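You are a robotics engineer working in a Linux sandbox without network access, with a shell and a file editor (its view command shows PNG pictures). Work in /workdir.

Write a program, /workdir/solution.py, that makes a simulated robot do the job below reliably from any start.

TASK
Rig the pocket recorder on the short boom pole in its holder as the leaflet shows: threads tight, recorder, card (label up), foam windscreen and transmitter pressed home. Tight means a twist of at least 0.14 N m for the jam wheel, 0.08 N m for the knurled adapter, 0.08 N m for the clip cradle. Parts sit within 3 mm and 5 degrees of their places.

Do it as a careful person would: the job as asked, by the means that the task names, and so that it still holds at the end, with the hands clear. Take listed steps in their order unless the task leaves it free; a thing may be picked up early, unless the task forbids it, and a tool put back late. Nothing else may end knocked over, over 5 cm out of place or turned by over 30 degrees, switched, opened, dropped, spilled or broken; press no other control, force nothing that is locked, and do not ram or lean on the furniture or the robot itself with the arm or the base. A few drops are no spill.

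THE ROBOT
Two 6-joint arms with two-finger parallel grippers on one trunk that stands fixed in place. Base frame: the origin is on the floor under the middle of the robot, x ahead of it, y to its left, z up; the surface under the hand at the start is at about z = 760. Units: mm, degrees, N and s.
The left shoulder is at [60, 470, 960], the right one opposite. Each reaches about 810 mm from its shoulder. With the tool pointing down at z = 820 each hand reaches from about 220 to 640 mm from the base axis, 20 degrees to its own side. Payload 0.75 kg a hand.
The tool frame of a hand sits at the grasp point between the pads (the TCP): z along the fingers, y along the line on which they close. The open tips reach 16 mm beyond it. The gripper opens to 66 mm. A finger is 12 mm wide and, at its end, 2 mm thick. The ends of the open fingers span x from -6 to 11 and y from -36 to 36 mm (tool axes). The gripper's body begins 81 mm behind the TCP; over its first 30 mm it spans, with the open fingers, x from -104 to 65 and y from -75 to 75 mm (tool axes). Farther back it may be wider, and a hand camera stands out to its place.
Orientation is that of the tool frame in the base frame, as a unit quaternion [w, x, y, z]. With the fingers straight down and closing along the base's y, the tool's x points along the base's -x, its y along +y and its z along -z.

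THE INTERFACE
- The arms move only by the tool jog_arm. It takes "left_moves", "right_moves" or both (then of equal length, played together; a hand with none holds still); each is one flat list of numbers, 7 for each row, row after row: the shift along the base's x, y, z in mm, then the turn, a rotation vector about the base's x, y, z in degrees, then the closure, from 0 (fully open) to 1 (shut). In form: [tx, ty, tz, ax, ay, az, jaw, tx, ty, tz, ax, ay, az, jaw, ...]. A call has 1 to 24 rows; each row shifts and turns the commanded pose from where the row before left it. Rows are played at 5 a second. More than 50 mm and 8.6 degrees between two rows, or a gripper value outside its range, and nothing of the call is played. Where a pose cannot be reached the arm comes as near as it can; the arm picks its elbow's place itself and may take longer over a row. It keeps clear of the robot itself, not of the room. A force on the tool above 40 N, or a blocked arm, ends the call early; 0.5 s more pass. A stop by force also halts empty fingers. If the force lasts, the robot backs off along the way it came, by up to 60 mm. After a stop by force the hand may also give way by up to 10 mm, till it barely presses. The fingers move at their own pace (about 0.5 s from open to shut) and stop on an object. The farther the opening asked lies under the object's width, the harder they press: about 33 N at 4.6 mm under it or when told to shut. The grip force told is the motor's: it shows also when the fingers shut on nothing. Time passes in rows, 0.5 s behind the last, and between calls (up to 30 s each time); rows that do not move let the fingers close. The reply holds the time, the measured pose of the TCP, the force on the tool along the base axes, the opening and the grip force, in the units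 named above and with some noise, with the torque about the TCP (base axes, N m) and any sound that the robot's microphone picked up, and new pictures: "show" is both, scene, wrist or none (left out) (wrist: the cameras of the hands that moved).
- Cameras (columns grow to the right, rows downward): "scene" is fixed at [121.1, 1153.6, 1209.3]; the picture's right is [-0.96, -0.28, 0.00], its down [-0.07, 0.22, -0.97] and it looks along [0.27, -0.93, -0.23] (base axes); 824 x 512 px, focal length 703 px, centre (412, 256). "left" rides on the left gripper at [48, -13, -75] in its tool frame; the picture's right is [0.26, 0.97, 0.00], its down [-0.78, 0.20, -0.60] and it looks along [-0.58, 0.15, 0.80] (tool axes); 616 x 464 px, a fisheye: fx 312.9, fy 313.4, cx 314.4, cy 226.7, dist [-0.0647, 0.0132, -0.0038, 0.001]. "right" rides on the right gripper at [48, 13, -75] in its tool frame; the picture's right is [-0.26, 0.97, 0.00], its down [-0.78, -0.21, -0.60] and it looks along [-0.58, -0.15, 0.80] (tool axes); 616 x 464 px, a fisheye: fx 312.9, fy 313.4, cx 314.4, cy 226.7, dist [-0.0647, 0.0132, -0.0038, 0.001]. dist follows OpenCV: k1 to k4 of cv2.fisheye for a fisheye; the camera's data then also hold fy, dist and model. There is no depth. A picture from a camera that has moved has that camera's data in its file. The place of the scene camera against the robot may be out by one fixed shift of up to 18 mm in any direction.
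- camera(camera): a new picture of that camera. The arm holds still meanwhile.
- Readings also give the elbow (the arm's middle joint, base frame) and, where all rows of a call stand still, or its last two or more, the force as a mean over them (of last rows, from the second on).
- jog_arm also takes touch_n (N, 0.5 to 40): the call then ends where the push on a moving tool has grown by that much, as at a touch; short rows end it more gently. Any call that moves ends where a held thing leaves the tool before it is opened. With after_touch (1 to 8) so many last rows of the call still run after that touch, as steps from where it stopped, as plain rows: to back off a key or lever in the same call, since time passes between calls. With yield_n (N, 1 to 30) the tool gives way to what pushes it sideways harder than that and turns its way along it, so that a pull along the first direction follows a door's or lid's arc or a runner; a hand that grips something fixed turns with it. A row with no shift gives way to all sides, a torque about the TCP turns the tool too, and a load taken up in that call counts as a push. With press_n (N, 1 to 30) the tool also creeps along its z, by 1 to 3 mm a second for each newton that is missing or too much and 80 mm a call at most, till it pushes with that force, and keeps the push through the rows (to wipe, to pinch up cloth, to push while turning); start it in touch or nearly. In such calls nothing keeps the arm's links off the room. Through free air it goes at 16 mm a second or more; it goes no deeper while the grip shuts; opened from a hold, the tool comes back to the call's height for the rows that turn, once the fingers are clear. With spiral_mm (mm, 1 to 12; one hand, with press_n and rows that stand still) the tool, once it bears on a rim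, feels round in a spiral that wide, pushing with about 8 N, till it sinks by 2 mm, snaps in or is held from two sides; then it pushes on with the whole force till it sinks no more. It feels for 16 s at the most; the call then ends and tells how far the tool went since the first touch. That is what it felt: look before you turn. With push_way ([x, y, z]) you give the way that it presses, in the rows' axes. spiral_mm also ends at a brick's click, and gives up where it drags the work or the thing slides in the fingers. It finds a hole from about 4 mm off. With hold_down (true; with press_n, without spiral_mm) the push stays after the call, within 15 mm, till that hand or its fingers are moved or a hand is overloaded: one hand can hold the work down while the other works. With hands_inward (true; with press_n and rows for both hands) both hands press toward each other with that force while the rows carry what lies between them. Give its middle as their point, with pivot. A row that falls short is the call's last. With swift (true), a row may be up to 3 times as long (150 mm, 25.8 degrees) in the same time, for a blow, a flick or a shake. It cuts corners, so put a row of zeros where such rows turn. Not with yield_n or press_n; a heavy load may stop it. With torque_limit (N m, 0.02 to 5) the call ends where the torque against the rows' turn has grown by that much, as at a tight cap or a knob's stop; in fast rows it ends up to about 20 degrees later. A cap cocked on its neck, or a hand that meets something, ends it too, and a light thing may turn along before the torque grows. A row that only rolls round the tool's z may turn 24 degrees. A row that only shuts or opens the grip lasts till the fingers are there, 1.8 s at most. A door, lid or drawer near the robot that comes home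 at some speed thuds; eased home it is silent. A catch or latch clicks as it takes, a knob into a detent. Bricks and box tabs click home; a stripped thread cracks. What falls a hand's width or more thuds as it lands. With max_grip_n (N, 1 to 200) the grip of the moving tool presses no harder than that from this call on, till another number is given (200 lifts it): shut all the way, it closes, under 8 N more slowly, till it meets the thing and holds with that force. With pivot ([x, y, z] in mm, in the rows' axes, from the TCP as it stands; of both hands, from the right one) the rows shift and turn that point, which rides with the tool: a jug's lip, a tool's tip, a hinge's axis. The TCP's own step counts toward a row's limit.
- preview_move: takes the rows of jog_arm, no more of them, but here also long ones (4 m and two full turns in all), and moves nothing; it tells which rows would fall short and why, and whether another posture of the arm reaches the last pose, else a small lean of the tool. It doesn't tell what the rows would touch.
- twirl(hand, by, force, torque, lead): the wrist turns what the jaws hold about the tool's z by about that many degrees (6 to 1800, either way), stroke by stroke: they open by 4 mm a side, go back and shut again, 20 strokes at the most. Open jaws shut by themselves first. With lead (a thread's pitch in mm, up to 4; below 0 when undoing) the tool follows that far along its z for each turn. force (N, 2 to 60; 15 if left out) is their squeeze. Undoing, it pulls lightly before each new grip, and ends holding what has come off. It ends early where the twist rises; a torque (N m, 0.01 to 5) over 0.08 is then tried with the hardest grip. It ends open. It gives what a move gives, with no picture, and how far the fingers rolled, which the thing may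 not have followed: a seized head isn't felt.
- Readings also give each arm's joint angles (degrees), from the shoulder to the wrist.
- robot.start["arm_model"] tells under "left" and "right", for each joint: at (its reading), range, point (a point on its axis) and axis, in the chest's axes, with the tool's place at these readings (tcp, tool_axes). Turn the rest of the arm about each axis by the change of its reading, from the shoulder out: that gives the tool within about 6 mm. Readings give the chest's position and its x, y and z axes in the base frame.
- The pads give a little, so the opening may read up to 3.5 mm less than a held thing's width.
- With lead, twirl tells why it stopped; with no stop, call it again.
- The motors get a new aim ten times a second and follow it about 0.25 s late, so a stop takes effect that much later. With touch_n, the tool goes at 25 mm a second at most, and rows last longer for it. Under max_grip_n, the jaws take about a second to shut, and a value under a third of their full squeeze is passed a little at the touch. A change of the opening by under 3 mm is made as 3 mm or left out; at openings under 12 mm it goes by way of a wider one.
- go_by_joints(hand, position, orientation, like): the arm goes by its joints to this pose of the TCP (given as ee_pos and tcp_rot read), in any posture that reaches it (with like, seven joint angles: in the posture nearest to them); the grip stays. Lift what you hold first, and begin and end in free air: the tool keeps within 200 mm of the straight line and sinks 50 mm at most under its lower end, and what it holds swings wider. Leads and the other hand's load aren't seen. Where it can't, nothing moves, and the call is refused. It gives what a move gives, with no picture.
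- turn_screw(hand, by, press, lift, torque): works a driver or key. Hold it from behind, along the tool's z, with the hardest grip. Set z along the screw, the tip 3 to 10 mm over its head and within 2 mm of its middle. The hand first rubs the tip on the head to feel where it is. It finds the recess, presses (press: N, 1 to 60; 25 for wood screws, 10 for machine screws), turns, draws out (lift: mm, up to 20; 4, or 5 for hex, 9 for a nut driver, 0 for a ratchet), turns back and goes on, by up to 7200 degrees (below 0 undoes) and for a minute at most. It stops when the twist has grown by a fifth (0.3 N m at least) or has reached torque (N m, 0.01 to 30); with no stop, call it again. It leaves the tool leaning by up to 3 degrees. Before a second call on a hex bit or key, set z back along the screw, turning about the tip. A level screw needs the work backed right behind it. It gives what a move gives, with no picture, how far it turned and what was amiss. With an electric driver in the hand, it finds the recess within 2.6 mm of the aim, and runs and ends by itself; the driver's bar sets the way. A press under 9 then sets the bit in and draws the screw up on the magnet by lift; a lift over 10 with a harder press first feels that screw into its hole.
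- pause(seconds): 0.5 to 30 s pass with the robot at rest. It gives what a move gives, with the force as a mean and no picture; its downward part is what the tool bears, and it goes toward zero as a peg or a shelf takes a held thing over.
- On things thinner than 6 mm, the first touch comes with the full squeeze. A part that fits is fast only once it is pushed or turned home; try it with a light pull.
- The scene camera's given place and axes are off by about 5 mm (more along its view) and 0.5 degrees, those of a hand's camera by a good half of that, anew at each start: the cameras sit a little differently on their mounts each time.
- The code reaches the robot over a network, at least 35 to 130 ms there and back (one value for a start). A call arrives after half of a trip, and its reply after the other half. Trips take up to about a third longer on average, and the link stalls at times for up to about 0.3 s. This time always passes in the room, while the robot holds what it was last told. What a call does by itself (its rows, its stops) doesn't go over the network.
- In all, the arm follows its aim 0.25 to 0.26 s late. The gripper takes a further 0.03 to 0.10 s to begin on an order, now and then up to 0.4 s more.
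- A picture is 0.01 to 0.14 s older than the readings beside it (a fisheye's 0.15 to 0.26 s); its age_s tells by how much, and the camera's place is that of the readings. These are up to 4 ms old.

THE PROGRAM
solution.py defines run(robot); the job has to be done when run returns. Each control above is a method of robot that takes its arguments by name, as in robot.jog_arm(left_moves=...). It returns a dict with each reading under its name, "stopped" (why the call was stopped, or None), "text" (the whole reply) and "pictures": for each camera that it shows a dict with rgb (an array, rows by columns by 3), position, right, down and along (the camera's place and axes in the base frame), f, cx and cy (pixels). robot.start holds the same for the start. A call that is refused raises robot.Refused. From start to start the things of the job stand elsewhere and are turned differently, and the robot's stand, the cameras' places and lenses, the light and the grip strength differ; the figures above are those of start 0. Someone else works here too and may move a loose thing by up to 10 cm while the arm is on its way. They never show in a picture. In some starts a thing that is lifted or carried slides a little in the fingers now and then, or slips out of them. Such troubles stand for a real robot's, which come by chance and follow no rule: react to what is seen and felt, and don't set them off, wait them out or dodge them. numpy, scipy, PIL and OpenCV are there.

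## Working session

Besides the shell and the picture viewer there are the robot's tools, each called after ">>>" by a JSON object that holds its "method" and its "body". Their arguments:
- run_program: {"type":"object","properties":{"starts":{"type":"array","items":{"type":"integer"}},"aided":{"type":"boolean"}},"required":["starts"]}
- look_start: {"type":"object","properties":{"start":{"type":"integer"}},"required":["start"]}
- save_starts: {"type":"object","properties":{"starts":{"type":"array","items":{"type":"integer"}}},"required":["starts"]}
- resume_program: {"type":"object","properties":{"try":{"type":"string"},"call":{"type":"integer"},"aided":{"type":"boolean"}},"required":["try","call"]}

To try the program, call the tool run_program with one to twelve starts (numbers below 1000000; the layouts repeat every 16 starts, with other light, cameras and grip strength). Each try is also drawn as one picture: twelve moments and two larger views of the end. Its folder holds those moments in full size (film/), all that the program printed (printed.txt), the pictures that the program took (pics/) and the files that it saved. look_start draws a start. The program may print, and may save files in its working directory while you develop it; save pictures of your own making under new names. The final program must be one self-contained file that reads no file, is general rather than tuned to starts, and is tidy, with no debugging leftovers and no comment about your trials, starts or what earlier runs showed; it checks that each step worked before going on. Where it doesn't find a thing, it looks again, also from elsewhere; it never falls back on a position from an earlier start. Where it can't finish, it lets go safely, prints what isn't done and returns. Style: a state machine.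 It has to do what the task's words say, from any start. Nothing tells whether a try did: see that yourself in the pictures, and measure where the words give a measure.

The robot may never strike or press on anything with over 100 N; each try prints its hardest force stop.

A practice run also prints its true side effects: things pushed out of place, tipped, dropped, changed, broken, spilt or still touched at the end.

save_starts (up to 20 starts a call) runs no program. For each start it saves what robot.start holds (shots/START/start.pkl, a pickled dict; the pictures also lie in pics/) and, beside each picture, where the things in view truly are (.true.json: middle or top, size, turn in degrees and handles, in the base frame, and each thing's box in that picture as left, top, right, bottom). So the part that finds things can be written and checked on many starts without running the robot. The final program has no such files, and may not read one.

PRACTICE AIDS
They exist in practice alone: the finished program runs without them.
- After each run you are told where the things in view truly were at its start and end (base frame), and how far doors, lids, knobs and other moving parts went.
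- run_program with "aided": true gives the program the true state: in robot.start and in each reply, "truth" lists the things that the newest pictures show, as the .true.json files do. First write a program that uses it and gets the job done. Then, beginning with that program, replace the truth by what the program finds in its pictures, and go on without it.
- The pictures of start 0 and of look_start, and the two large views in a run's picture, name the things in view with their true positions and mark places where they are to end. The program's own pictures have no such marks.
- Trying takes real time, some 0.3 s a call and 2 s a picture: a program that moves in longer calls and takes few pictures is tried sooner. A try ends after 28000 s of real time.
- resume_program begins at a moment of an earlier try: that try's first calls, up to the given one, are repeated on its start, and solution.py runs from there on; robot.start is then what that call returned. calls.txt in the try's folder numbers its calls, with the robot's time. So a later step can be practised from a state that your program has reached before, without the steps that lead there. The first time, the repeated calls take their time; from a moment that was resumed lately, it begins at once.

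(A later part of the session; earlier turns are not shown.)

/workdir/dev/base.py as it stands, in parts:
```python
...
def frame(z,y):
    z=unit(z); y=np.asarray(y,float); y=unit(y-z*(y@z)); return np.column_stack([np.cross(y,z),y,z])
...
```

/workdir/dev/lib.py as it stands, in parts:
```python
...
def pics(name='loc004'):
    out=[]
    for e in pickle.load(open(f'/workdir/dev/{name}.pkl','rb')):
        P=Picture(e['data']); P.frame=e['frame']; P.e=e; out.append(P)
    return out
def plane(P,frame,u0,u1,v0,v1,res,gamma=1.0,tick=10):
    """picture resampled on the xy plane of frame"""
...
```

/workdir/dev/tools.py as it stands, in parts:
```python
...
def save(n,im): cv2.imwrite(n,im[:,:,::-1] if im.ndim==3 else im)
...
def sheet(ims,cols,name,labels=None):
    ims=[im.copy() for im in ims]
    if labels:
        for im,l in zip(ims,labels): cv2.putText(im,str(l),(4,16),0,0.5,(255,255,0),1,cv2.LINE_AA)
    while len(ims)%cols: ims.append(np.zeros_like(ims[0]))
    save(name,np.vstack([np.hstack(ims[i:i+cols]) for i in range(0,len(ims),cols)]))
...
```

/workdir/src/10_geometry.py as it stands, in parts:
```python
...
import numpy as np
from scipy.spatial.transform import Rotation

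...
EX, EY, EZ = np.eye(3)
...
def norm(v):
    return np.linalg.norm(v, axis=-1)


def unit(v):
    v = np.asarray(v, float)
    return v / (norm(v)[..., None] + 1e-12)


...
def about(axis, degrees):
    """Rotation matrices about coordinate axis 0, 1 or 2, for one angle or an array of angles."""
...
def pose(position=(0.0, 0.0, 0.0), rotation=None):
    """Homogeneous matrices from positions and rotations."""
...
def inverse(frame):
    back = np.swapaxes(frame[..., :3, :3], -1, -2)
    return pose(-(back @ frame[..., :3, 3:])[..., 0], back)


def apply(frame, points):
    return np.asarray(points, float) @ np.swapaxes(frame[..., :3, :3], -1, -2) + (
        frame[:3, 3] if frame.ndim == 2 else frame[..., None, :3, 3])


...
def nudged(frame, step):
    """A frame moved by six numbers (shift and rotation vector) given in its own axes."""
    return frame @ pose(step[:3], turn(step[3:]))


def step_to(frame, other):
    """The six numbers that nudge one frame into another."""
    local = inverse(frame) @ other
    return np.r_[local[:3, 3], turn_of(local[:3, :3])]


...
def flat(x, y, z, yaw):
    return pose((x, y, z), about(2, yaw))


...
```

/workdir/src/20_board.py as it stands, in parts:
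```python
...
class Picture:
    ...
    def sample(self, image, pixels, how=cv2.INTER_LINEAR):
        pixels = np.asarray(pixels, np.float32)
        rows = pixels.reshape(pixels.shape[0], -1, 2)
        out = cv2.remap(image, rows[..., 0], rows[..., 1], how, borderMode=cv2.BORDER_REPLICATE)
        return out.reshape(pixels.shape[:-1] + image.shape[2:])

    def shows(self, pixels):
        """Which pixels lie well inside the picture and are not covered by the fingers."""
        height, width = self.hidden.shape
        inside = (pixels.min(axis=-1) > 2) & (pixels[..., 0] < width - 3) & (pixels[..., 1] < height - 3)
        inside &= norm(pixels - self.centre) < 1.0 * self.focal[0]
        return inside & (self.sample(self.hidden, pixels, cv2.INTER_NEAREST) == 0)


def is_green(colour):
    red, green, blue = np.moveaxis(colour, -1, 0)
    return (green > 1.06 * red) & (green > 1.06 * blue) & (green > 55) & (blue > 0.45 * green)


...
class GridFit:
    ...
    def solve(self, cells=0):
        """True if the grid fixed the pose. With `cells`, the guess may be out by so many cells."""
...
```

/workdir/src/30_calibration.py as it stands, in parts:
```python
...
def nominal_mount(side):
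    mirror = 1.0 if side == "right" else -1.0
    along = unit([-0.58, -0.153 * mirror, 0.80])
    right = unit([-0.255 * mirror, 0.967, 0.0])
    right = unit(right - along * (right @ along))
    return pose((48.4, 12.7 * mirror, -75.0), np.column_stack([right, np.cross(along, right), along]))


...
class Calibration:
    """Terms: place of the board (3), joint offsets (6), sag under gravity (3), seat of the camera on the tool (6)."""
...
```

View /tmp/a.png

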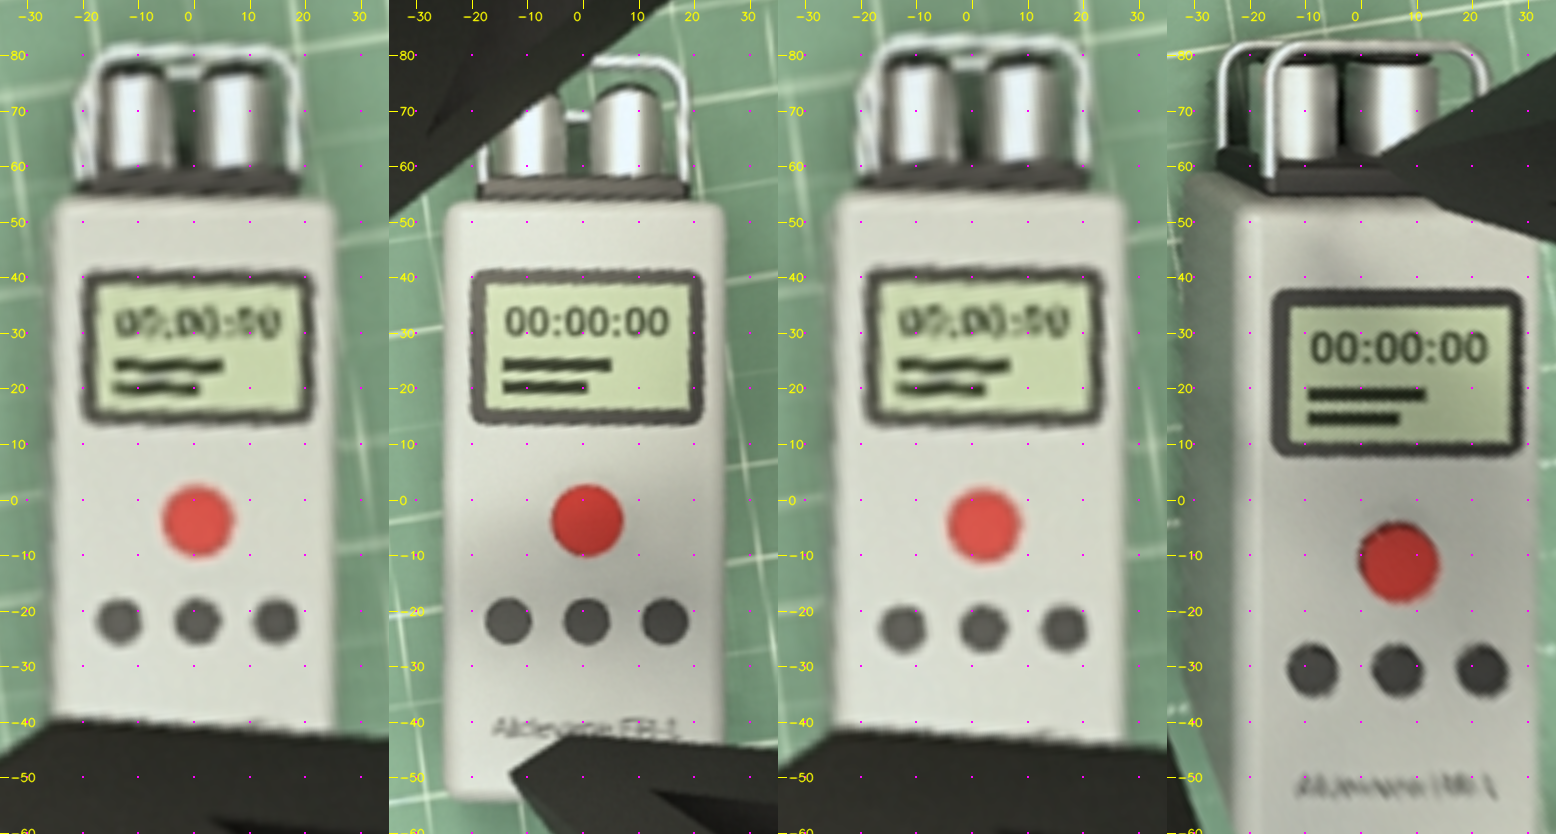

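View /tmp/b.png

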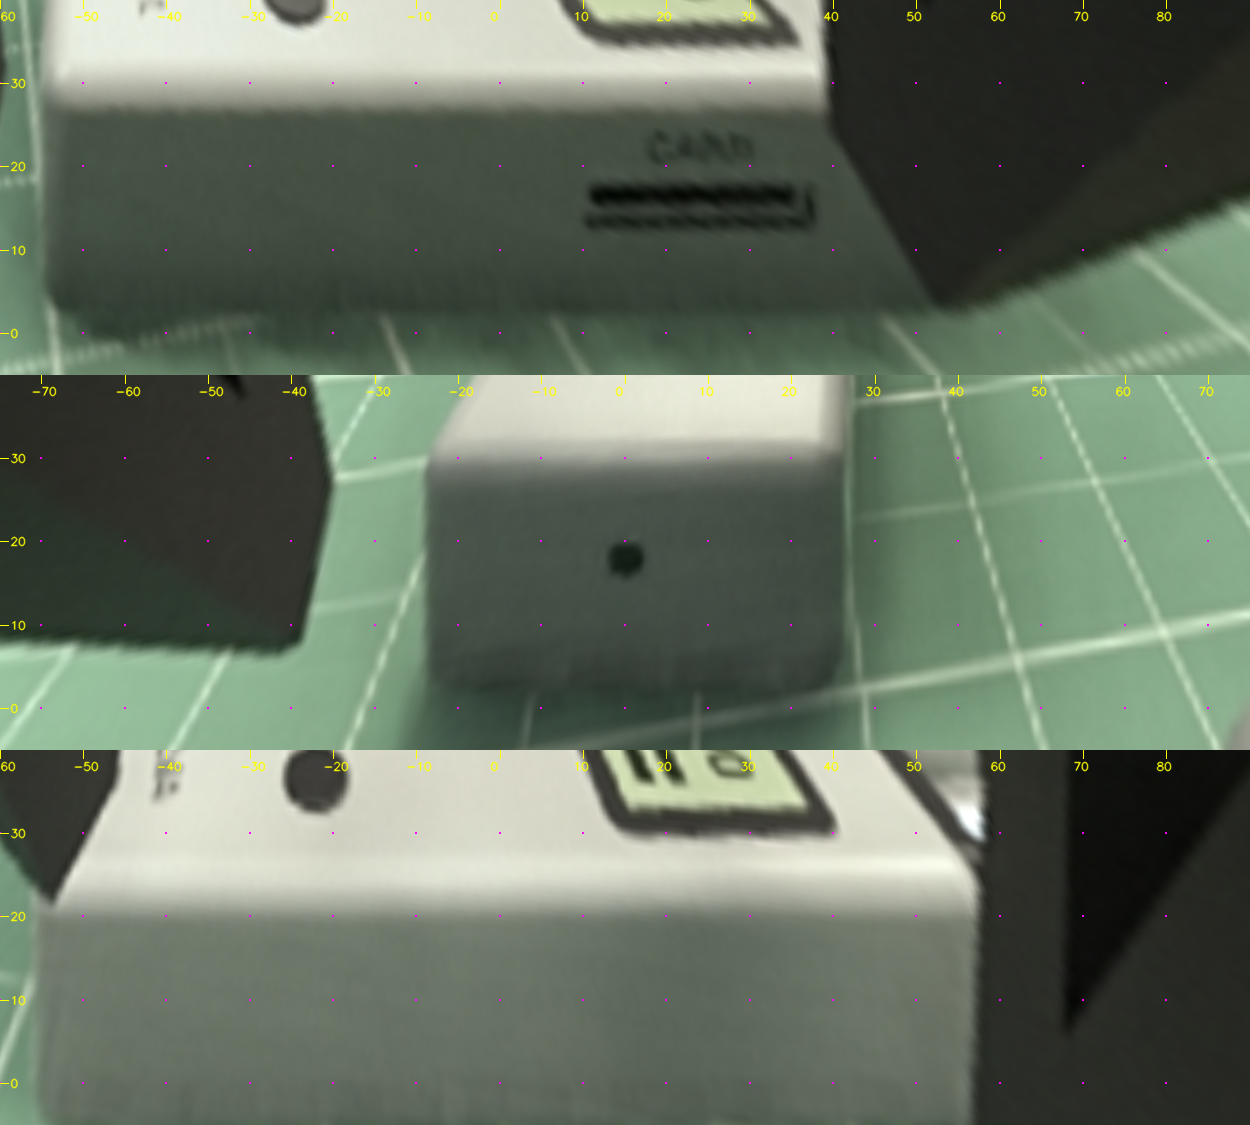

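```bash
cd /workdir/dev; python - <<'E'
from lib import *
S=pics()
C=pose((-25,337,20),about(2,3)@about(0,21))
a=[plane(S[i],C@pose((0,0,-1)),-40,40,-60,60,0.17,0.55) for i in (37,41,38,43)]
save('/tmp/a.png',np.hstack(a))
side=lambda x:C@pose((x,0,0),np.array([[0,0,1],[1,0,0],[0,1,0.]]))
b=[plane(S[42],side(-28),-60,60,-30,30,0.15,0.5),plane(S[42],side(28),-60,60,-30,30,0.15,0.5),plane(S[42],side(0),-60,60,-30,30,0.15,0.5),plane(S[41],C@pose((0,-40,0),about(0,90)),-60,60,-30,30,0.15,0.5)]
st=pose((75,0,0),about(2,-70)@about(0,90))
b+=[plane(S[36],st,-60,60,50,110,0.15),plane(S[33],pose((75,0,0),about(2,-90)@about(0,90)),-60,60,50,110,0.15)]
sheet(b,2,'/tmp/b.png')
E
```

```text
(no output)
```

View /tmp/a.png

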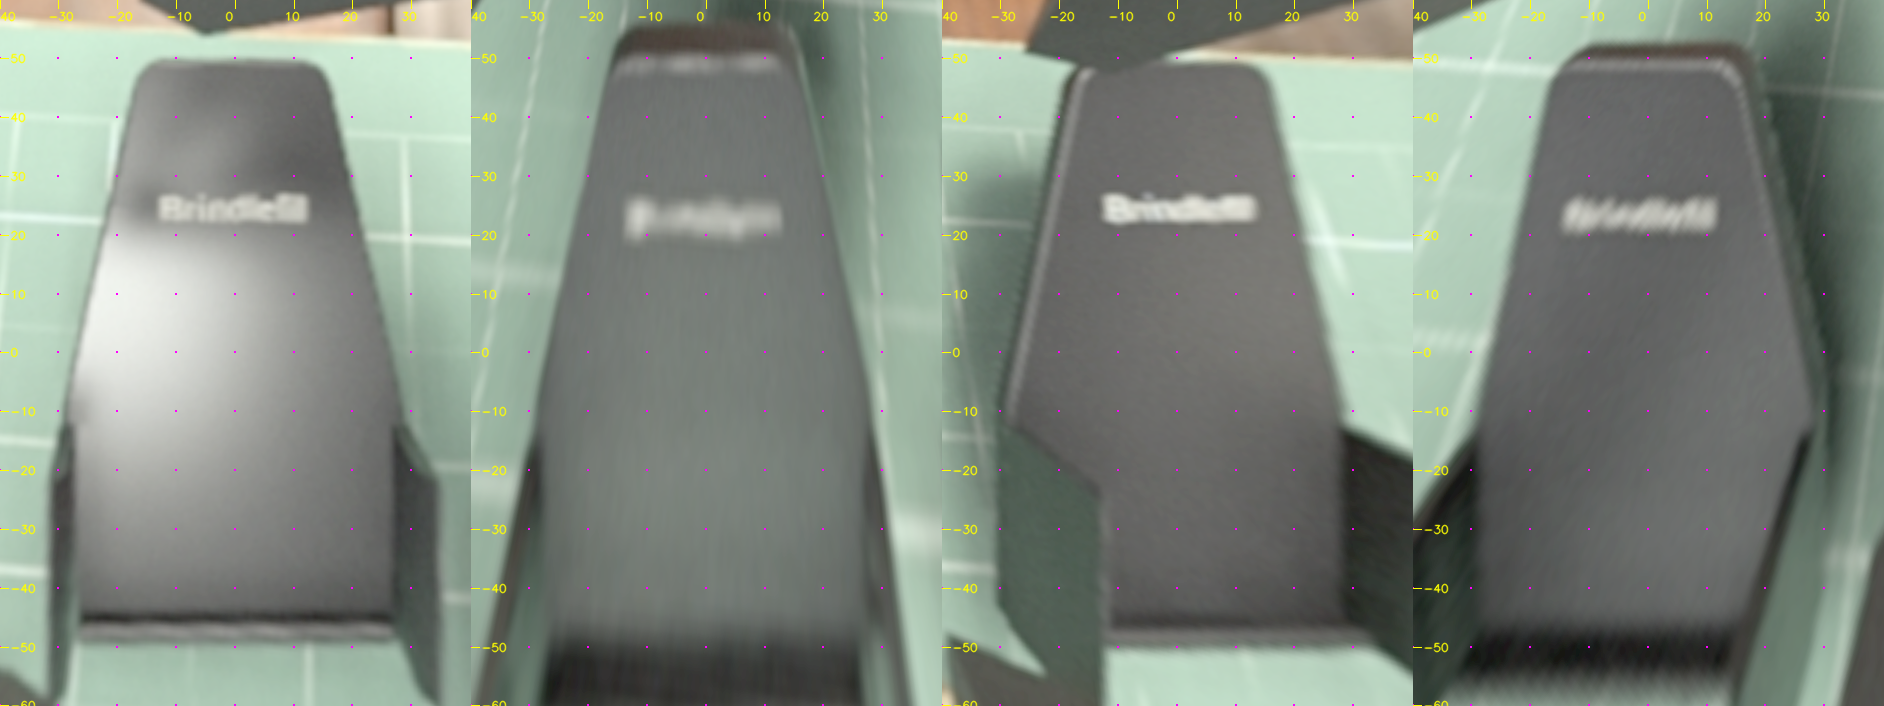

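View /tmp/b.png

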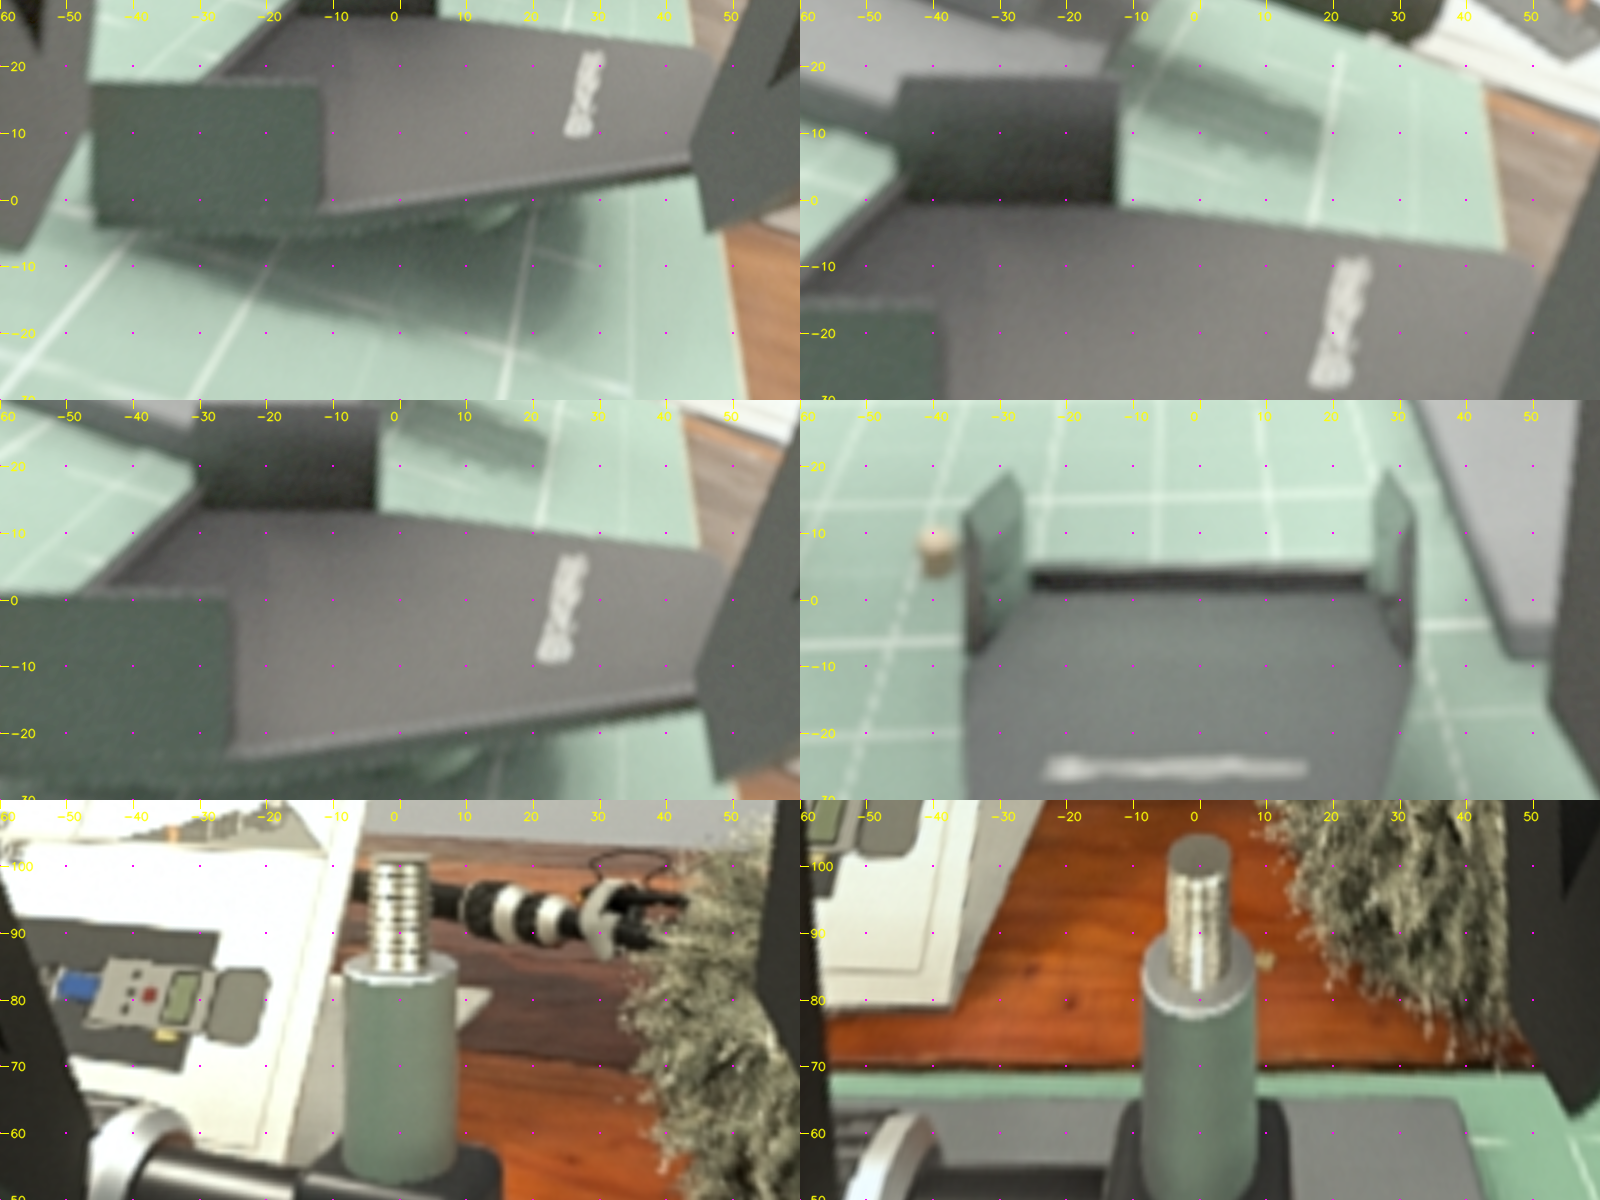

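```bash
cd /workdir; sed -i 's/^from scipy.spatial.transform import Rotation/from scipy.spatial import ConvexHull\nfrom scipy.spatial.transform import Rotation/' src/10_geometry.py
cat > src/40_shapes.py <<'E'
# ----------------------------------------------------------------------------------------------------------------------
# Shapes of the parts, as convex pieces and flat marks
# ----------------------------------------------------------------------------------------------------------------------
def corners(x, y, z):
    return np.array([(a, b, c) for a in x for b in y for c in z], float)


def rounded(x, y, z, radius):
    """Points on a box with rounded edges."""
    ways = unit(corners((0, 1, 2.4), (0, 1, 2.4), (0, 1, 2.4))[1:])
    low, high = np.array([x, y, z], float).T
    signs = corners((-1, 1), (-1, 1), (-1, 1))
    centres = (low + high) / 2 + signs * ((high - low) / 2 - radius)
    return np.unique((centres[:, None] + radius * signs[:, None] * ways).reshape(-1, 3).round(3), axis=0)


def ring(radius, centre, axis=2, count=32):
    angle = np.linspace(0, 2 * np.pi, count, endpoint=False)
    circle = np.stack([np.cos(angle), np.sin(angle), 0 * angle], axis=1)
    return radius * np.roll(circle, (axis + 1) % 3, axis=1) + centre


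def lathe(*profile):
    """Points of a body of revolution about z, from (radius, height) pairs."""
    return np.vstack([ring(radius, (0, 0, height)) for radius, height in profile])


class Piece:
    """A convex solid, or with `facing` a flat mark that shows from one side. `tint` names its colour."""

    def __init__(self, points, tint, facing=None):
        self.points, self.tint, self.facing = np.asarray(points, float), tint, facing
        self.centre = self.points.mean(axis=0)
        if facing is None:
            hull = ConvexHull(self.points)
            self.points = self.points[hull.vertices]
            self.planes = np.unique(hull.equations.round(4), axis=0)

    def outline(self, eye):
        """The corners of the outline as seen from a point, counter-clockwise."""
        view = unit(self.centre - eye)
        if self.facing is not None and view @ self.facing > -0.2:
            return self.points[:0]
        side = unit(np.cross(view, EX if abs(view[0]) < 0.8 else EY))
        local = (self.points - eye) @ np.column_stack([side, np.cross(view, side), view])
        spots = local[:, :2] / np.maximum(local[:, 2:], 1.0)
        return self.points[cv2.convexHull((1000 * spots).astype(np.float32), returnPoints=False)[:, 0]]

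    def covers(self, eye, points, margin):
        """Which points lie within or behind this solid, grown by a margin."""
        start = self.planes[:, :3] @ eye + self.planes[:, 3] - margin
        rate = (points - eye) @ self.planes[:, :3].T
        with np.errstate(divide="ignore", invalid="ignore"):
            crossing = -start / rate
        enter = np.where(rate < 0, crossing, 0.0).max(axis=1)
        leave = np.where(rate > 0, crossing, 1.0).min(axis=1)
        return enter < np.minimum(leave, 1.0)


def mirrored(points):
    points = np.array(points, float)
    return np.vstack([points, points * (-1, 1, 1)])


def slab(outline, low, high):
    return np.array([(x, y, z) for x, y in outline for z in (low, high)], float)


WHEEL_HEIGHT, ADAPTER_BODY, ADAPTER_HEIGHT = 9.5, 17.0, 24.0
STUD_SHOULDER, STUD_TOP = 85.0, 101.0
CRADLE_FLOOR = 19.5
SLOT = np.array([26.0, 23.5, 16.5])
JACK = np.array([0.0, -55.0, 18.0])

SHAPES = {
    # Origin at the foot of the stud's axis, on the board.
    "stud": [Piece(lathe((4.6, STUD_SHOULDER), (4.6, STUD_TOP)), "any"),
             Piece(lathe((8.5, 55), (8.5, STUD_SHOULDER - 0.7), (7.8, STUD_SHOULDER)), "any"),
             Piece(ring(4.5, (0, 0, STUD_TOP)), "any", EZ),
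             Piece(rounded((-13, 13), (-13, 13), (27, 55), 3.5), "dark")],
    # Origin in the middle of the lower face.
    "wheel": [Piece(lathe((22.2, 0), (23, 0.8), (23, WHEEL_HEIGHT - 0.8), (22.2, WHEEL_HEIGHT)), "red"),
              Piece(ring(5.0, (0, 0, WHEEL_HEIGHT)), "any", EZ), Piece(ring(5.0, (0, 0, 0)), "any", -EZ)],
    # Origin in the mouth of the bore, z toward the screw.
    "adapter": [Piece(lathe((8.2, 0), (9, 0.8), (9, ADAPTER_BODY - 0.8), (8.2, ADAPTER_BODY)), "brass"),
                Piece(lathe((3.1, ADAPTER_BODY), (3.1, ADAPTER_HEIGHT)), "steel"),
                Piece(ring(5.0, (0, 0, 0)), "dark", -EZ)],
    # Origin in the mouth of the threaded boss, y toward the nose.
    "cradle": [Piece(mirrored(slab([(29.3, -50.5), (29.3, -16), (16.5, 41), (15, 44.3), (12, 45.5)],
                                   CRADLE_FLOOR - 4, CRADLE_FLOOR)), "dark"),
               Piece(corners((26.8, 29.3), (-50.5, -16), (CRADLE_FLOOR - 4, 39)), "dark"),
               Piece(corners((-26.8, -29.3), (-50.5, -16), (CRADLE_FLOOR - 4, 39)), "dark"),
               Piece(corners((-29.3, 29.3), (-50.5, -48), (CRADLE_FLOOR - 4, CRADLE_FLOOR + 3.5)), "dark"),
               Piece(lathe((10, 0), (10, CRADLE_FLOOR - 3)), "dark")],
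    # Origin in the middle of the underside, y toward the microphones.
    "recorder": [Piece(rounded((-26, 26), (-55, 55), (0, 30), 3.5), "pale"),
                 Piece(corners((-20, 20), (55, 59), (3, 27)), "dark"),
                 Piece(corners((-21, 21), (13.8, 41.4), (30.2,)), "dark", EZ),
                 Piece(corners((-18, 18), (16.3, 38.7), (30.3,)), "bright", EZ),
                 Piece(ring(6.5, (0, -3.7, 30.7)), "red", EZ)]
    + [Piece(ring(4.1, (x, -22, 30.5)), "dark", EZ) for x in (-14, 0, 14)]
    + [Piece(ring(2.1, JACK, axis=1), "dark", -EY)],
    # Origin in the middle of the leading edge, which goes in along -z; the label faces +y.
    "card": [Piece(corners((-12, 12), (-1.05, 1.05), (0, 32)), "brass")],
    # Origin in the middle of the mouth, which goes on along -z.
    "foam": [Piece(rounded((-29, 29), (-21, 21), (0, 46), 10), "pale"),
             Piece(corners((-21.5, 21.5), (-13.5, 13.5), (0,)), "dark", -EZ)],
    # Origin at the tip of the plug, which goes in along -z.
    "transmitter": [Piece(rounded((-10, 10), (-8, 8), (14, 54), 2), "blue"),
                    Piece(lathe((0.8, 0), (1.75, 1.5), (1.75, 14)), "steel")],
}
FINGER = [np.array([(-4.5, 0, 16), (5.5, 0, 16), (-4.5, 2, 16), (5.5, 2, 16), (-20, 7.5, -62), (21, 5, -44),
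                    (17.7, 22, -44), (-16, 22, -44), (-20, 26, -62), (21, 7, -62)]),
          np.vstack([ring(9, (17, y, -56), axis=1, count=12) for y in (7, 26)]),
          corners((-20, 22), (7, 28), (-62, -81))]


def finger_pieces(gap):
    return [Piece((points + (0, gap / 2, 0)) * (1, side, 1), "dark") for side in (-1, 1) for points in FINGER]
E
cat > src/45_fitting.py <<'E'
# ----------------------------------------------------------------------------------------------------------------------
# Fitting shapes to pictures
# ----------------------------------------------------------------------------------------------------------------------
def step_up(value, low, high):
    return np.clip((value - low) / (high - low), 0.0, 1.0)


def tint_share(colour, tint):
    """How well colours (scaled so that the board has its usual green) match a tint, from 0 to 1."""
    red, green, blue = np.moveaxis(np.log(colour + 4.0), -1, 0)
    grey = (1 - step_up(green - np.maximum(red, blue), 0.07, 0.16)) * (1 - step_up(np.abs(red - blue), 0.25, 0.45))
    if tint == "red":
        return step_up(red - green, 0.15, 0.4) * step_up(blue - green, -0.5, -0.25)
    if tint == "brass":
        return step_up(green - blue, 0.33, 0.6) * step_up(green - red, -0.45, -0.3)
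    if tint == "blue":
        return step_up(blue - red, 0.25, 0.5) * step_up(blue - green, 0.0, 0.15)
    if tint == "pale":
        return 0.3 * step_up(green, 3.2, 3.8) + 0.7 * grey * step_up(green, 3.6, 4.2)
    if tint == "steel":
        return 0.3 + 0.7 * grey
    if tint == "dark":
        return np.maximum(1 - step_up(green, 4.0, 5.0), 0.6 * grey * (1 - step_up(green, 5.0, 5.3)))
    if tint == "bright":
        return step_up(green, 4.0, 5.0)
    return np.ones_like(red)


def dense(corners_, spacing):
    """Points along a closed polygon and the directions there."""
    sides = np.roll(corners_, -1, axis=0) - corners_
    ends = np.cumsum(norm(sides))
    places = (np.arange(max(8, int(ends[-1] / spacing))) + 0.5)
    places *= ends[-1] / len(places)
    index = np.searchsorted(ends, places)
    ways = unit(sides[index])
    return corners_[index] + sides[index] - ways * (ends[index] - places)[:, None], ways


def paint(picture, pieces, frame, grow=0):
    """Mask of the pixels that solid pieces cover."""
    mask = np.zeros(picture.hidden.shape, np.uint8)
    eye = apply(inverse(frame), picture.frame[:3, 3])
    for piece in pieces:
        if piece.facing is None:
            outline = piece.outline(eye)
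            sides = np.roll(outline, -1, axis=0) - outline
            points = (outline[:, None] + sides[:, None] * np.linspace(0, 1, 6, endpoint=False)[:, None]).reshape(-1, 3)
            cv2.fillPoly(mask, [picture.pixels(apply(frame, points)).round().astype(np.int32)], 1)
    return cv2.dilate(mask, np.ones((2 * grow + 1, 2 * grow + 1), np.uint8))


class Edges:
    """The visible outline of a shape in one picture, and the edges that the picture shows near it."""

    def __init__(self, picture, pieces, frame, reach, covers=()):
        eye = apply(inverse(frame), picture.frame[:3, 3])
        points, ways, owners = [np.zeros((0, 3))], [np.zeros((0, 3))], [np.zeros(0, int)]
        for index, piece in enumerate(pieces):
            outline = piece.outline(eye)
            if len(outline) < 3:
                continue
            spots, along = dense(outline, 3.0 * norm(piece.centre - eye) / picture.focal[0])
            free = np.ones(len(spots), bool)
            for other in pieces:
                if other is not piece and other.facing is None:
                    free &= ~other.covers(eye, spots, -0.3)
            points.append(spots[free])
            ways.append(along[free])
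            owners.append(np.full(free.sum(), index))
        points, ways, owners = np.vstack(points), np.vstack(ways), np.concatenate(owners)
        self.whole = len(points)
        self.picture, self.count = picture, 0
        if not self.whole:
            return
        world = apply(frame, points)
        pixels = picture.pixels(world)
        free = picture.shows(pixels) & (world[:, 2] > -0.5)
        for others, place in covers:
            back = inverse(place)
            for other in others:
                if other.facing is None:
                    free &= ~other.covers(apply(back, picture.frame[:3, 3]), apply(back, world), 0.5)
        self.points, self.owners, self.pixels = points[free], owners[free], pixels[free]
        self.count = int(free.sum())
        if not self.count:
            return
        tangent = unit(picture.pixels(apply(frame, self.points + 0.1 * ways[free])) - self.pixels)
        self.normals = np.stack([tangent[:, 1], -tangent[:, 0]], axis=1)
        self.search(pieces, tangent, reach)

    def search(self, pieces, tangent, reach):
        steps = np.arange(-reach - 2.0, reach + 2.01, 0.5)
        line = self.pixels[:, None] + steps[:, None] * self.normals[:, None]
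        colour = sum(self.picture.sample(self.picture.soft, line + k * tangent[:, None]) for k in (-1, 0, 1)) / 3
        share = np.ones(colour.shape[:2])
        plain = np.zeros(self.count, bool)
        for index in np.unique(self.owners):
            mine = self.owners == index
            share[mine] = tint_share(colour[mine], pieces[index].tint)
            plain[mine] = pieces[index].tint == "any"
        level = np.sqrt(colour)
        change = norm(level[:, 5:-3] - level[:, 3:-5])
        inside, outside = share[:, :-8], share[:, 8:]
        fitting = np.where(plain[:, None], 1.0, inside * (1.0 - 0.75 * outside))
        peak = np.zeros(change.shape, bool)
        peak[:, 1:-1] = (change[:, 1:-1] >= change[:, :-2]) & (change[:, 1:-1] > change[:, 2:])
        strength = peak * np.minimum(np.sqrt(change / 1.2), 1.3) * step_up(change, 0.1, 0.3) * fitting
        strength *= self.picture.sample(self.picture.hidden, line[:, 4:-4], cv2.INTER_NEAREST) == 0
        best = np.clip((strength * np.exp(-(steps[4:-4] / reach) ** 2)).argmax(axis=1), 1, change.shape[1] - 2)
        rows = np.arange(self.count)
        before, here, after = (change[rows, best + k] for k in (-1, 0, 1))
        self.offset = steps[4:-4][best] + 0.25 * np.clip((before - after) / (before - 2 * here + after - 1e-6), -1, 1)
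        self.strength = np.minimum(strength[rows, best], 1.0)

    def slopes(self, frame):
        """Pixels that each point moves outward for a shift (mm) or turn (degrees) in the shape's own axes."""
        moves = np.concatenate([np.broadcast_to(np.eye(3), (self.count, 3, 3)),
                                np.radians(np.cross(np.eye(3), self.points[:, None]))], axis=1)
        pixels = self.picture.pixels(apply(frame, self.points[:, None] + 0.05 * moves))
        return ((pixels - self.pixels[:, None]) * self.normals[:, None]).sum(axis=2) / 0.05


class Fit:
    """A shape's pose from one or more pictures. `spread` is the 6 x 6 covariance of the guess in the shape's axes."""

    def __init__(self, pictures, pieces, guess, spread, reaches=(10, 7, 5, 3, 2, 2), covers=()):
        self.frame, self.spread, self.quality, self.seen = guess, spread, 0.0, 0.0
        prior = np.linalg.inv(spread)
        for reach in reaches:
            views = [Edges(picture, pieces, self.frame, reach, covers) for picture in pictures]
            views = [view for view in views if view.count >= 8]
            if not views:
                self.quality = self.seen = 0.0
                return
            slope = np.vstack([view.slopes(self.frame) for view in views])
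            offset = np.concatenate([view.offset for view in views])
            strength = np.concatenate([view.strength for view in views])
            away, step = step_to(guess, self.frame), np.zeros(6)
            for scale in (0.8 * reach, 0.5 * reach, 0.35 * reach, 0.35 * reach):
                weight = strength / (1 + ((offset - slope @ step) / scale) ** 2) ** 2 / (0.35 * reach + 0.3) ** 2
                information = (slope * weight[:, None]).T @ slope + prior
                step = np.linalg.solve(information, (slope * weight[:, None]).T @ offset - prior @ away)
            self.frame, self.spread = nudged(self.frame, step), np.linalg.inv(information)
            self.quality = float(np.mean(np.minimum(2 * strength, 1.0) * np.exp(-(offset - slope @ step) ** 2)))
            self.seen = max(view.count / view.whole for view in views)
            self.count = len(offset)


def loose(shift, turning):
    """Covariance from spreads along and about a shape's axes."""
    return np.diag(np.r_[np.broadcast_to(shift, 3), np.broadcast_to(turning, 3)].astype(float) ** 2)


def loose_in_world(frame, shift, turning):
    """The same from spreads along and about the board's axes."""
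    both = np.kron(np.eye(2), frame[:3, :3])
    return both.T @ loose(shift, turning) @ both
E
cat >> dev/lib.py <<'E'
def draw(P,items,z=3,size=None,gamma=0.8,reach=2,covers=()):
    """zoomed overlay of [(pieces,frame)]"""
    Es=[Edges(P,p,f,reach,covers) for p,f in items]; Es=[e for e in Es if e.count]
    px=np.vstack([e.pixels for e in Es]) if Es else np.array([[0,0],[616,464]]); c=(px.min(0)+px.max(0))/2
    size=size or 400; z=min(6,size/(np.ptp(px,axis=0).max()+24)); o=c-size/2/z
    M=np.array([[1/z,0,o[0]],[0,1/z,o[1]]]); im=cv2.warpAffine(P.rgb,M,(size,size),flags=cv2.INTER_CUBIC|cv2.WARP_INVERSE_MAP)
    im=(255*(im/255.)**gamma).astype(np.uint8)
    for e in Es:
        for p,s,of in zip(e.pixels,e.strength,e.offset):
            u=((p-o)*z*4).round().astype(int); cv2.circle(im,tuple(map(int,u)),4,(0,255,255) if s>.25 and abs(of)<1 else (255,0,255),-1,cv2.LINE_AA,2)
    return im
def balance(P):
    g=is_green(P.soft); P.soft=P.soft*(np.array([140,180,148])/np.median(P.soft[g],axis=0)).astype(np.float32)
E
cd dev; cat > t5.py <<'E'
from lib import *
S=pics()
for P in S:
    c=Calibration.__new__(Calibration); side=P.e['side']; m=nominal_mount(side); m[:3,3]+=(2.3,-2.6,5.9) if side=='right' else (-1.3,-.4,-.3)
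    P.tool=P.frame@inverse(m); P.hidden=paint(P,finger_pieces(66),P.tool,4); balance(P)
lie=lambda x,y,z,yaw,back:pose((x,y,z),about(2,yaw)@about(0,90))@pose((0,0,-back))
G={'wheel':(flat(-51,-76,0,0),[1,2,6,7]),'adapter':(lie(-96,-8,9,52,12),[3,4,5,6,7,8,9]),'recorder':(flat(10,-183,0,-9),[0,10,11,12,13,14,15,16]),
'transmitter':(lie(-88,-160,8,-90,27),[17,18,19,20,21]),'card':(flat(-75,-280,2,90),[22,23,24,25,26]),'foam':(lie(75,-300,21,90,23),[27,28,29,30,31]),'stud':(flat(75,0,0,0),[32,33,34,35,36]),
'cradle':(pose((-25,337,20),about(2,3)@about(0,21))@pose((0,4,-20.5)),[37,38,39,40,41,42,43])}
if __name__=='__main__':
  ims=[];lab=[]
  for n,(g,idx) in G.items():
    t=time.time(); F=Fit([S[i] for i in idx],SHAPES[n],g,loose(3,3)); t=time.time()-t
    print(n,'all',step_to(g,F.frame),round(F.quality,2),F.frame[:3,3],round(t,2))
    for i in idx:
        f=Fit([S[i]],SHAPES[n],nudged(F.frame,np.array([1.5,-1.5,1,2,2,-2])),loose(3,3)); print('    ',i,step_to(F.frame,f.frame),round(f.quality,2),round(f.seen,2),np.sqrt(np.diag(f.spread)))
    for i in idx[1:4]: ims.append(draw(S[i],[(SHAPES[n],F.frame)],size=320)); lab.append(f'{n} {i}')
  sheet(ims,6,'/tmp/a.png',lab)
E
python t5.py
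```

```text
wheel all [-1.    0.41  0.52  0.13 -0.74  1.77] 0.57 [-52.   -75.59   0.52] 0.04
     1 [-0.07 -0.58  4.89  1.34  2.15 -1.29] 0.89 1.0 [0.16 0.13 0.32 1.23 1.23 1.61]
     2 [-2.45 -0.67  2.37 -0.05  1.53 -1.21] 0.87 1.0 [0.3  0.07 0.25 0.41 0.4  1.81]
     6 [-1.53  3.24  1.89  0.38  1.25 -2.02] 0.9 1.0 [0.5  0.77 0.47 0.51 0.51 2.51]
     7 [-1.65  1.86  0.83  0.37  1.17 -1.53] 0.89 1.0 [0.74 0.72 0.4  0.46 0.47 2.57]
adapter all [ 1.48  0.13 -0.09  0.57 -7.62 -0.47] 0.67 [-104.62    0.61    9.13] 0.06
     3 [ 0.42 -2.34  0.05  1.88  0.38 -2.31] 0.72 0.93 [0.24 1.01 0.14 1.31 0.78 2.97]
     4 [-0.57  0.39 -0.28 -0.    1.53 -1.83] 0.72 1.0 [0.44 0.49 0.36 1.16 1.08 2.9 ]
     5 [-0.51  0.32  0.18  0.71  0.27 -2.32] 0.59 1.0 [0.93 0.94 0.28 1.52 1.35 2.95]
     6 [ 0.33  1.   -0.95  0.14 -0.71 -2.27] 0.74 1.0 [0.15 0.53 0.49 0.95 0.74 2.81]
     7 [-0.2   0.73 -0.95  0.71  0.18 -1.81] 0.82 1.0 [0.17 0.43 0.56 0.99 0.7  2.77]
     8 [ 0.47 -0.1  -0.06  1.43  0.22 -2.  ] 0.58 1.0 [1.08 0.77 0.19 1.25 1.4  2.96]
     9 [-0.16  0.48  0.47  0.08 -0.26 -1.96] 0.75 1.0 [0.22 0.58 0.66 1.77 0.86 2.88]
recorder all [ 0.38 -0.02  0.    0.11  0.14 -0.07] 0.67 [  10.37 -183.08    0.  ] 0.23
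     0 [-0.62 -0.08 -1.87 -0.11  1.69 -0.22] 0.71 0.87 [0.64 0.61 1.14 1.26 1.17 0.33]
     10 [-0.32  0.62 -1.1   0.81  1.01  0.11] 0.78 0.93 [0.27 0.19 0.28 0.39 0.57 0.1 ]
     11 [ 0.72  0.16 -0.43  0.1  -0.43 -0.18] 0.73 0.85 [0.29 0.14 0.22 0.19 0.21 0.22]
     12 [-0.08  0.    0.02  0.01  0.08  0.06] 0.63 1.0 [0.15 0.26 0.21 0.18 0.26 0.15]
     13 [ 0.03 -0.23 -0.21 -0.11  0.09 -0.06] 0.63 0.92 [0.21 0.22 0.22 0.18 0.21 0.14]
     14 [ 0.27 -0.34  0.16 -0.03 -0.22 -0.11] 0.64 1.0 [0.14 0.44 0.24 0.19 0.28 0.15]
     15 [ 0.71  0.03 -0.22 -0.07 -0.25 -0.22] 0.7 0.86 [0.46 0.16 0.2  0.15 0.22 0.32]
     16 [-0.42  0.23 -0.13  0.14  0.33  0.09] 0.73 0.87 [0.35 0.18 0.24 0.19 0.23 0.26]
transmitter all [ 0.53  0.05  0.47 -0.14  0.01  0.1 ] 0.83 [ -61.47 -160.53    8.05] 0.05
     17 [-0.11  0.22  0.08 -0.61  0.1  -0.79] 0.83 1.0 [0.24 0.97 0.15 1.84 0.3  2.26]
     18 [ 0.03 -0.26 -0.63  0.88 -0.16 -0.37] 0.89 1.0 [0.2  0.38 0.41 0.88 0.26 0.95]
     19 [-0.15 -0.07 -0.09  0.06  0.18 -0.96] 0.73 1.0 [0.5  0.59 0.17 1.06 0.84 1.87]
     20 [ 0.2  -0.27 -0.1  -0.1  -0.04 -0.62] 0.9 1.0 [0.37 0.45 0.15 0.84 0.68 1.59]
     21 [-0.32 -0.22  0.25  0.36 -0.33 -1.77] 0.83 1.0 [0.7  0.65 0.15 0.86 0.94 1.54]
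card all [-1.08  0.52  0.2   0.32 -0.04  0.58] 0.55 [ -75.52 -281.08    2.2 ] 0.03
     22 [-0.57  1.31  0.15  2.51  1.44 -1.31] 0.6 1.0 [0.37 0.67 1.56 1.49 0.89 1.12]
     23 [-0.06 -1.03 -1.61  1.88  0.22 -1.16] 0.58 1.0 [0.35 1.29 0.7  2.62 0.81 1.6 ]
     24 [-0.08 -0.01 -0.47  0.54  1.04 -1.2 ] 0.58 1.0 [2.07 1.12 1.54 1.07 1.56 0.78]
     25 [ 0.03 -0.02 -0.37  0.14 -0.47  0.23] 0.57 1.0 [1.89 1.26 1.56 1.3  1.58 0.87]
     26 [ 2.4   2.83  1.18  6.03 -0.42 -0.95] 0.52 1.0 [2.19 0.54 1.84 0.56 1.93 0.7 ]
foam all [-1.2  -2.47  0.03 -4.65 -0.66 -0.49] 0.47 [  52.03 -301.2    18.53] 0.05
     27 [ 0.08  0.23  1.33  1.43 -0.03 -0.93] 0.49 1.0 [0.33 1.12 0.44 2.45 0.67 2.52]
     28 [ 0.53 -0.14  0.15 -0.1  -1.32 -1.66] 0.6 1.0 [0.17 0.34 0.28 0.31 0.48 0.59]
     29 [ 0.01  2.58 -0.62  4.9   0.82 -1.55] 0.46 1.0 [0.29 0.45 0.23 0.69 0.57 0.87]
     30 [ 0.51  3.39 -1.09  4.13  0.32  0.35] 0.56 1.0 [0.3  0.46 0.27 0.89 0.61 0.93]
     31 [ 0.73 -1.29  1.93 -0.43 -0.81 -0.16] 0.52 1.0 [0.16 0.34 0.53 0.33 0.49 0.47]
stud all [ 0.51 -0.29  0.75 -0.37 -0.02  1.98] 0.51 [75.51 -0.29  0.75] 0.08
     32 [ 2.53  1.6  -2.18  2.73  0.16 -2.55] 0.41 1.0 [0.38 0.49 1.49 0.39 0.37 1.28]
     33 [ 0.87  3.8  -0.23  5.44  3.81 -1.25] 0.32 1.0 [0.62 0.43 0.94 0.29 0.92 1.6 ]
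     34 [ 1.96  2.63  0.02  4.53  1.39 -1.94] 0.3 1.0 [0.54 0.53 1.07 0.83 0.57 1.99]
     35 [-1.58  2.49 -2.74 -0.36  3.91 -0.45] 0.36 1.0 [0.4  0.6  0.7  0.95 0.3  1.45]
     36 [-1.88  1.42  2.59  4.06  2.36 -0.61] 0.35 1.0 [0.78 0.4  0.26 0.46 1.09 1.52]
cradle all [-0.79 -0.31  0.45  0.12  0.83  0.  ] 0.43 [-26.35 347.58   2.6 ] 0.14
     37 [-0.07  1.03  1.95  1.56 -0.05  0.67] 0.68 0.9 [0.25 0.28 0.62 0.79 0.62 0.2 ]
     38 [ 2.23 -1.24 -1.73 -0.81 -0.4   0.22] 0.66 0.81 [0.56 0.38 0.48 0.4  0.47 0.42]
     39 [ 0.93  1.35 -1.53 -0.25 -1.72  0.37] 0.49 0.96 [0.28 0.15 0.34 0.36 0.59 0.18]
     40 [ 0.65 -1.2  -0.57 -0.42 -0.57 -0.07] 0.55 0.97 [0.42 0.65 0.45 0.24 0.48 0.24]
     41 [-0.19  1.31  2.45  2.44 -0.26  0.3 ] 0.56 1.0 [0.18 0.52 0.2  0.16 0.45 0.22]
     42 [ 3.57 -1.25 -1.94 -0.86 -0.72 -0.96] 0.52 0.8 [0.76 0.37 0.43 0.23 0.39 0.38]
     43 [ 0.71  0.08 -0.05  0.35  0.46  0.32] 0.51 0.89 [0.72 0.89 0.57 0.29 0.38 0.35]
```

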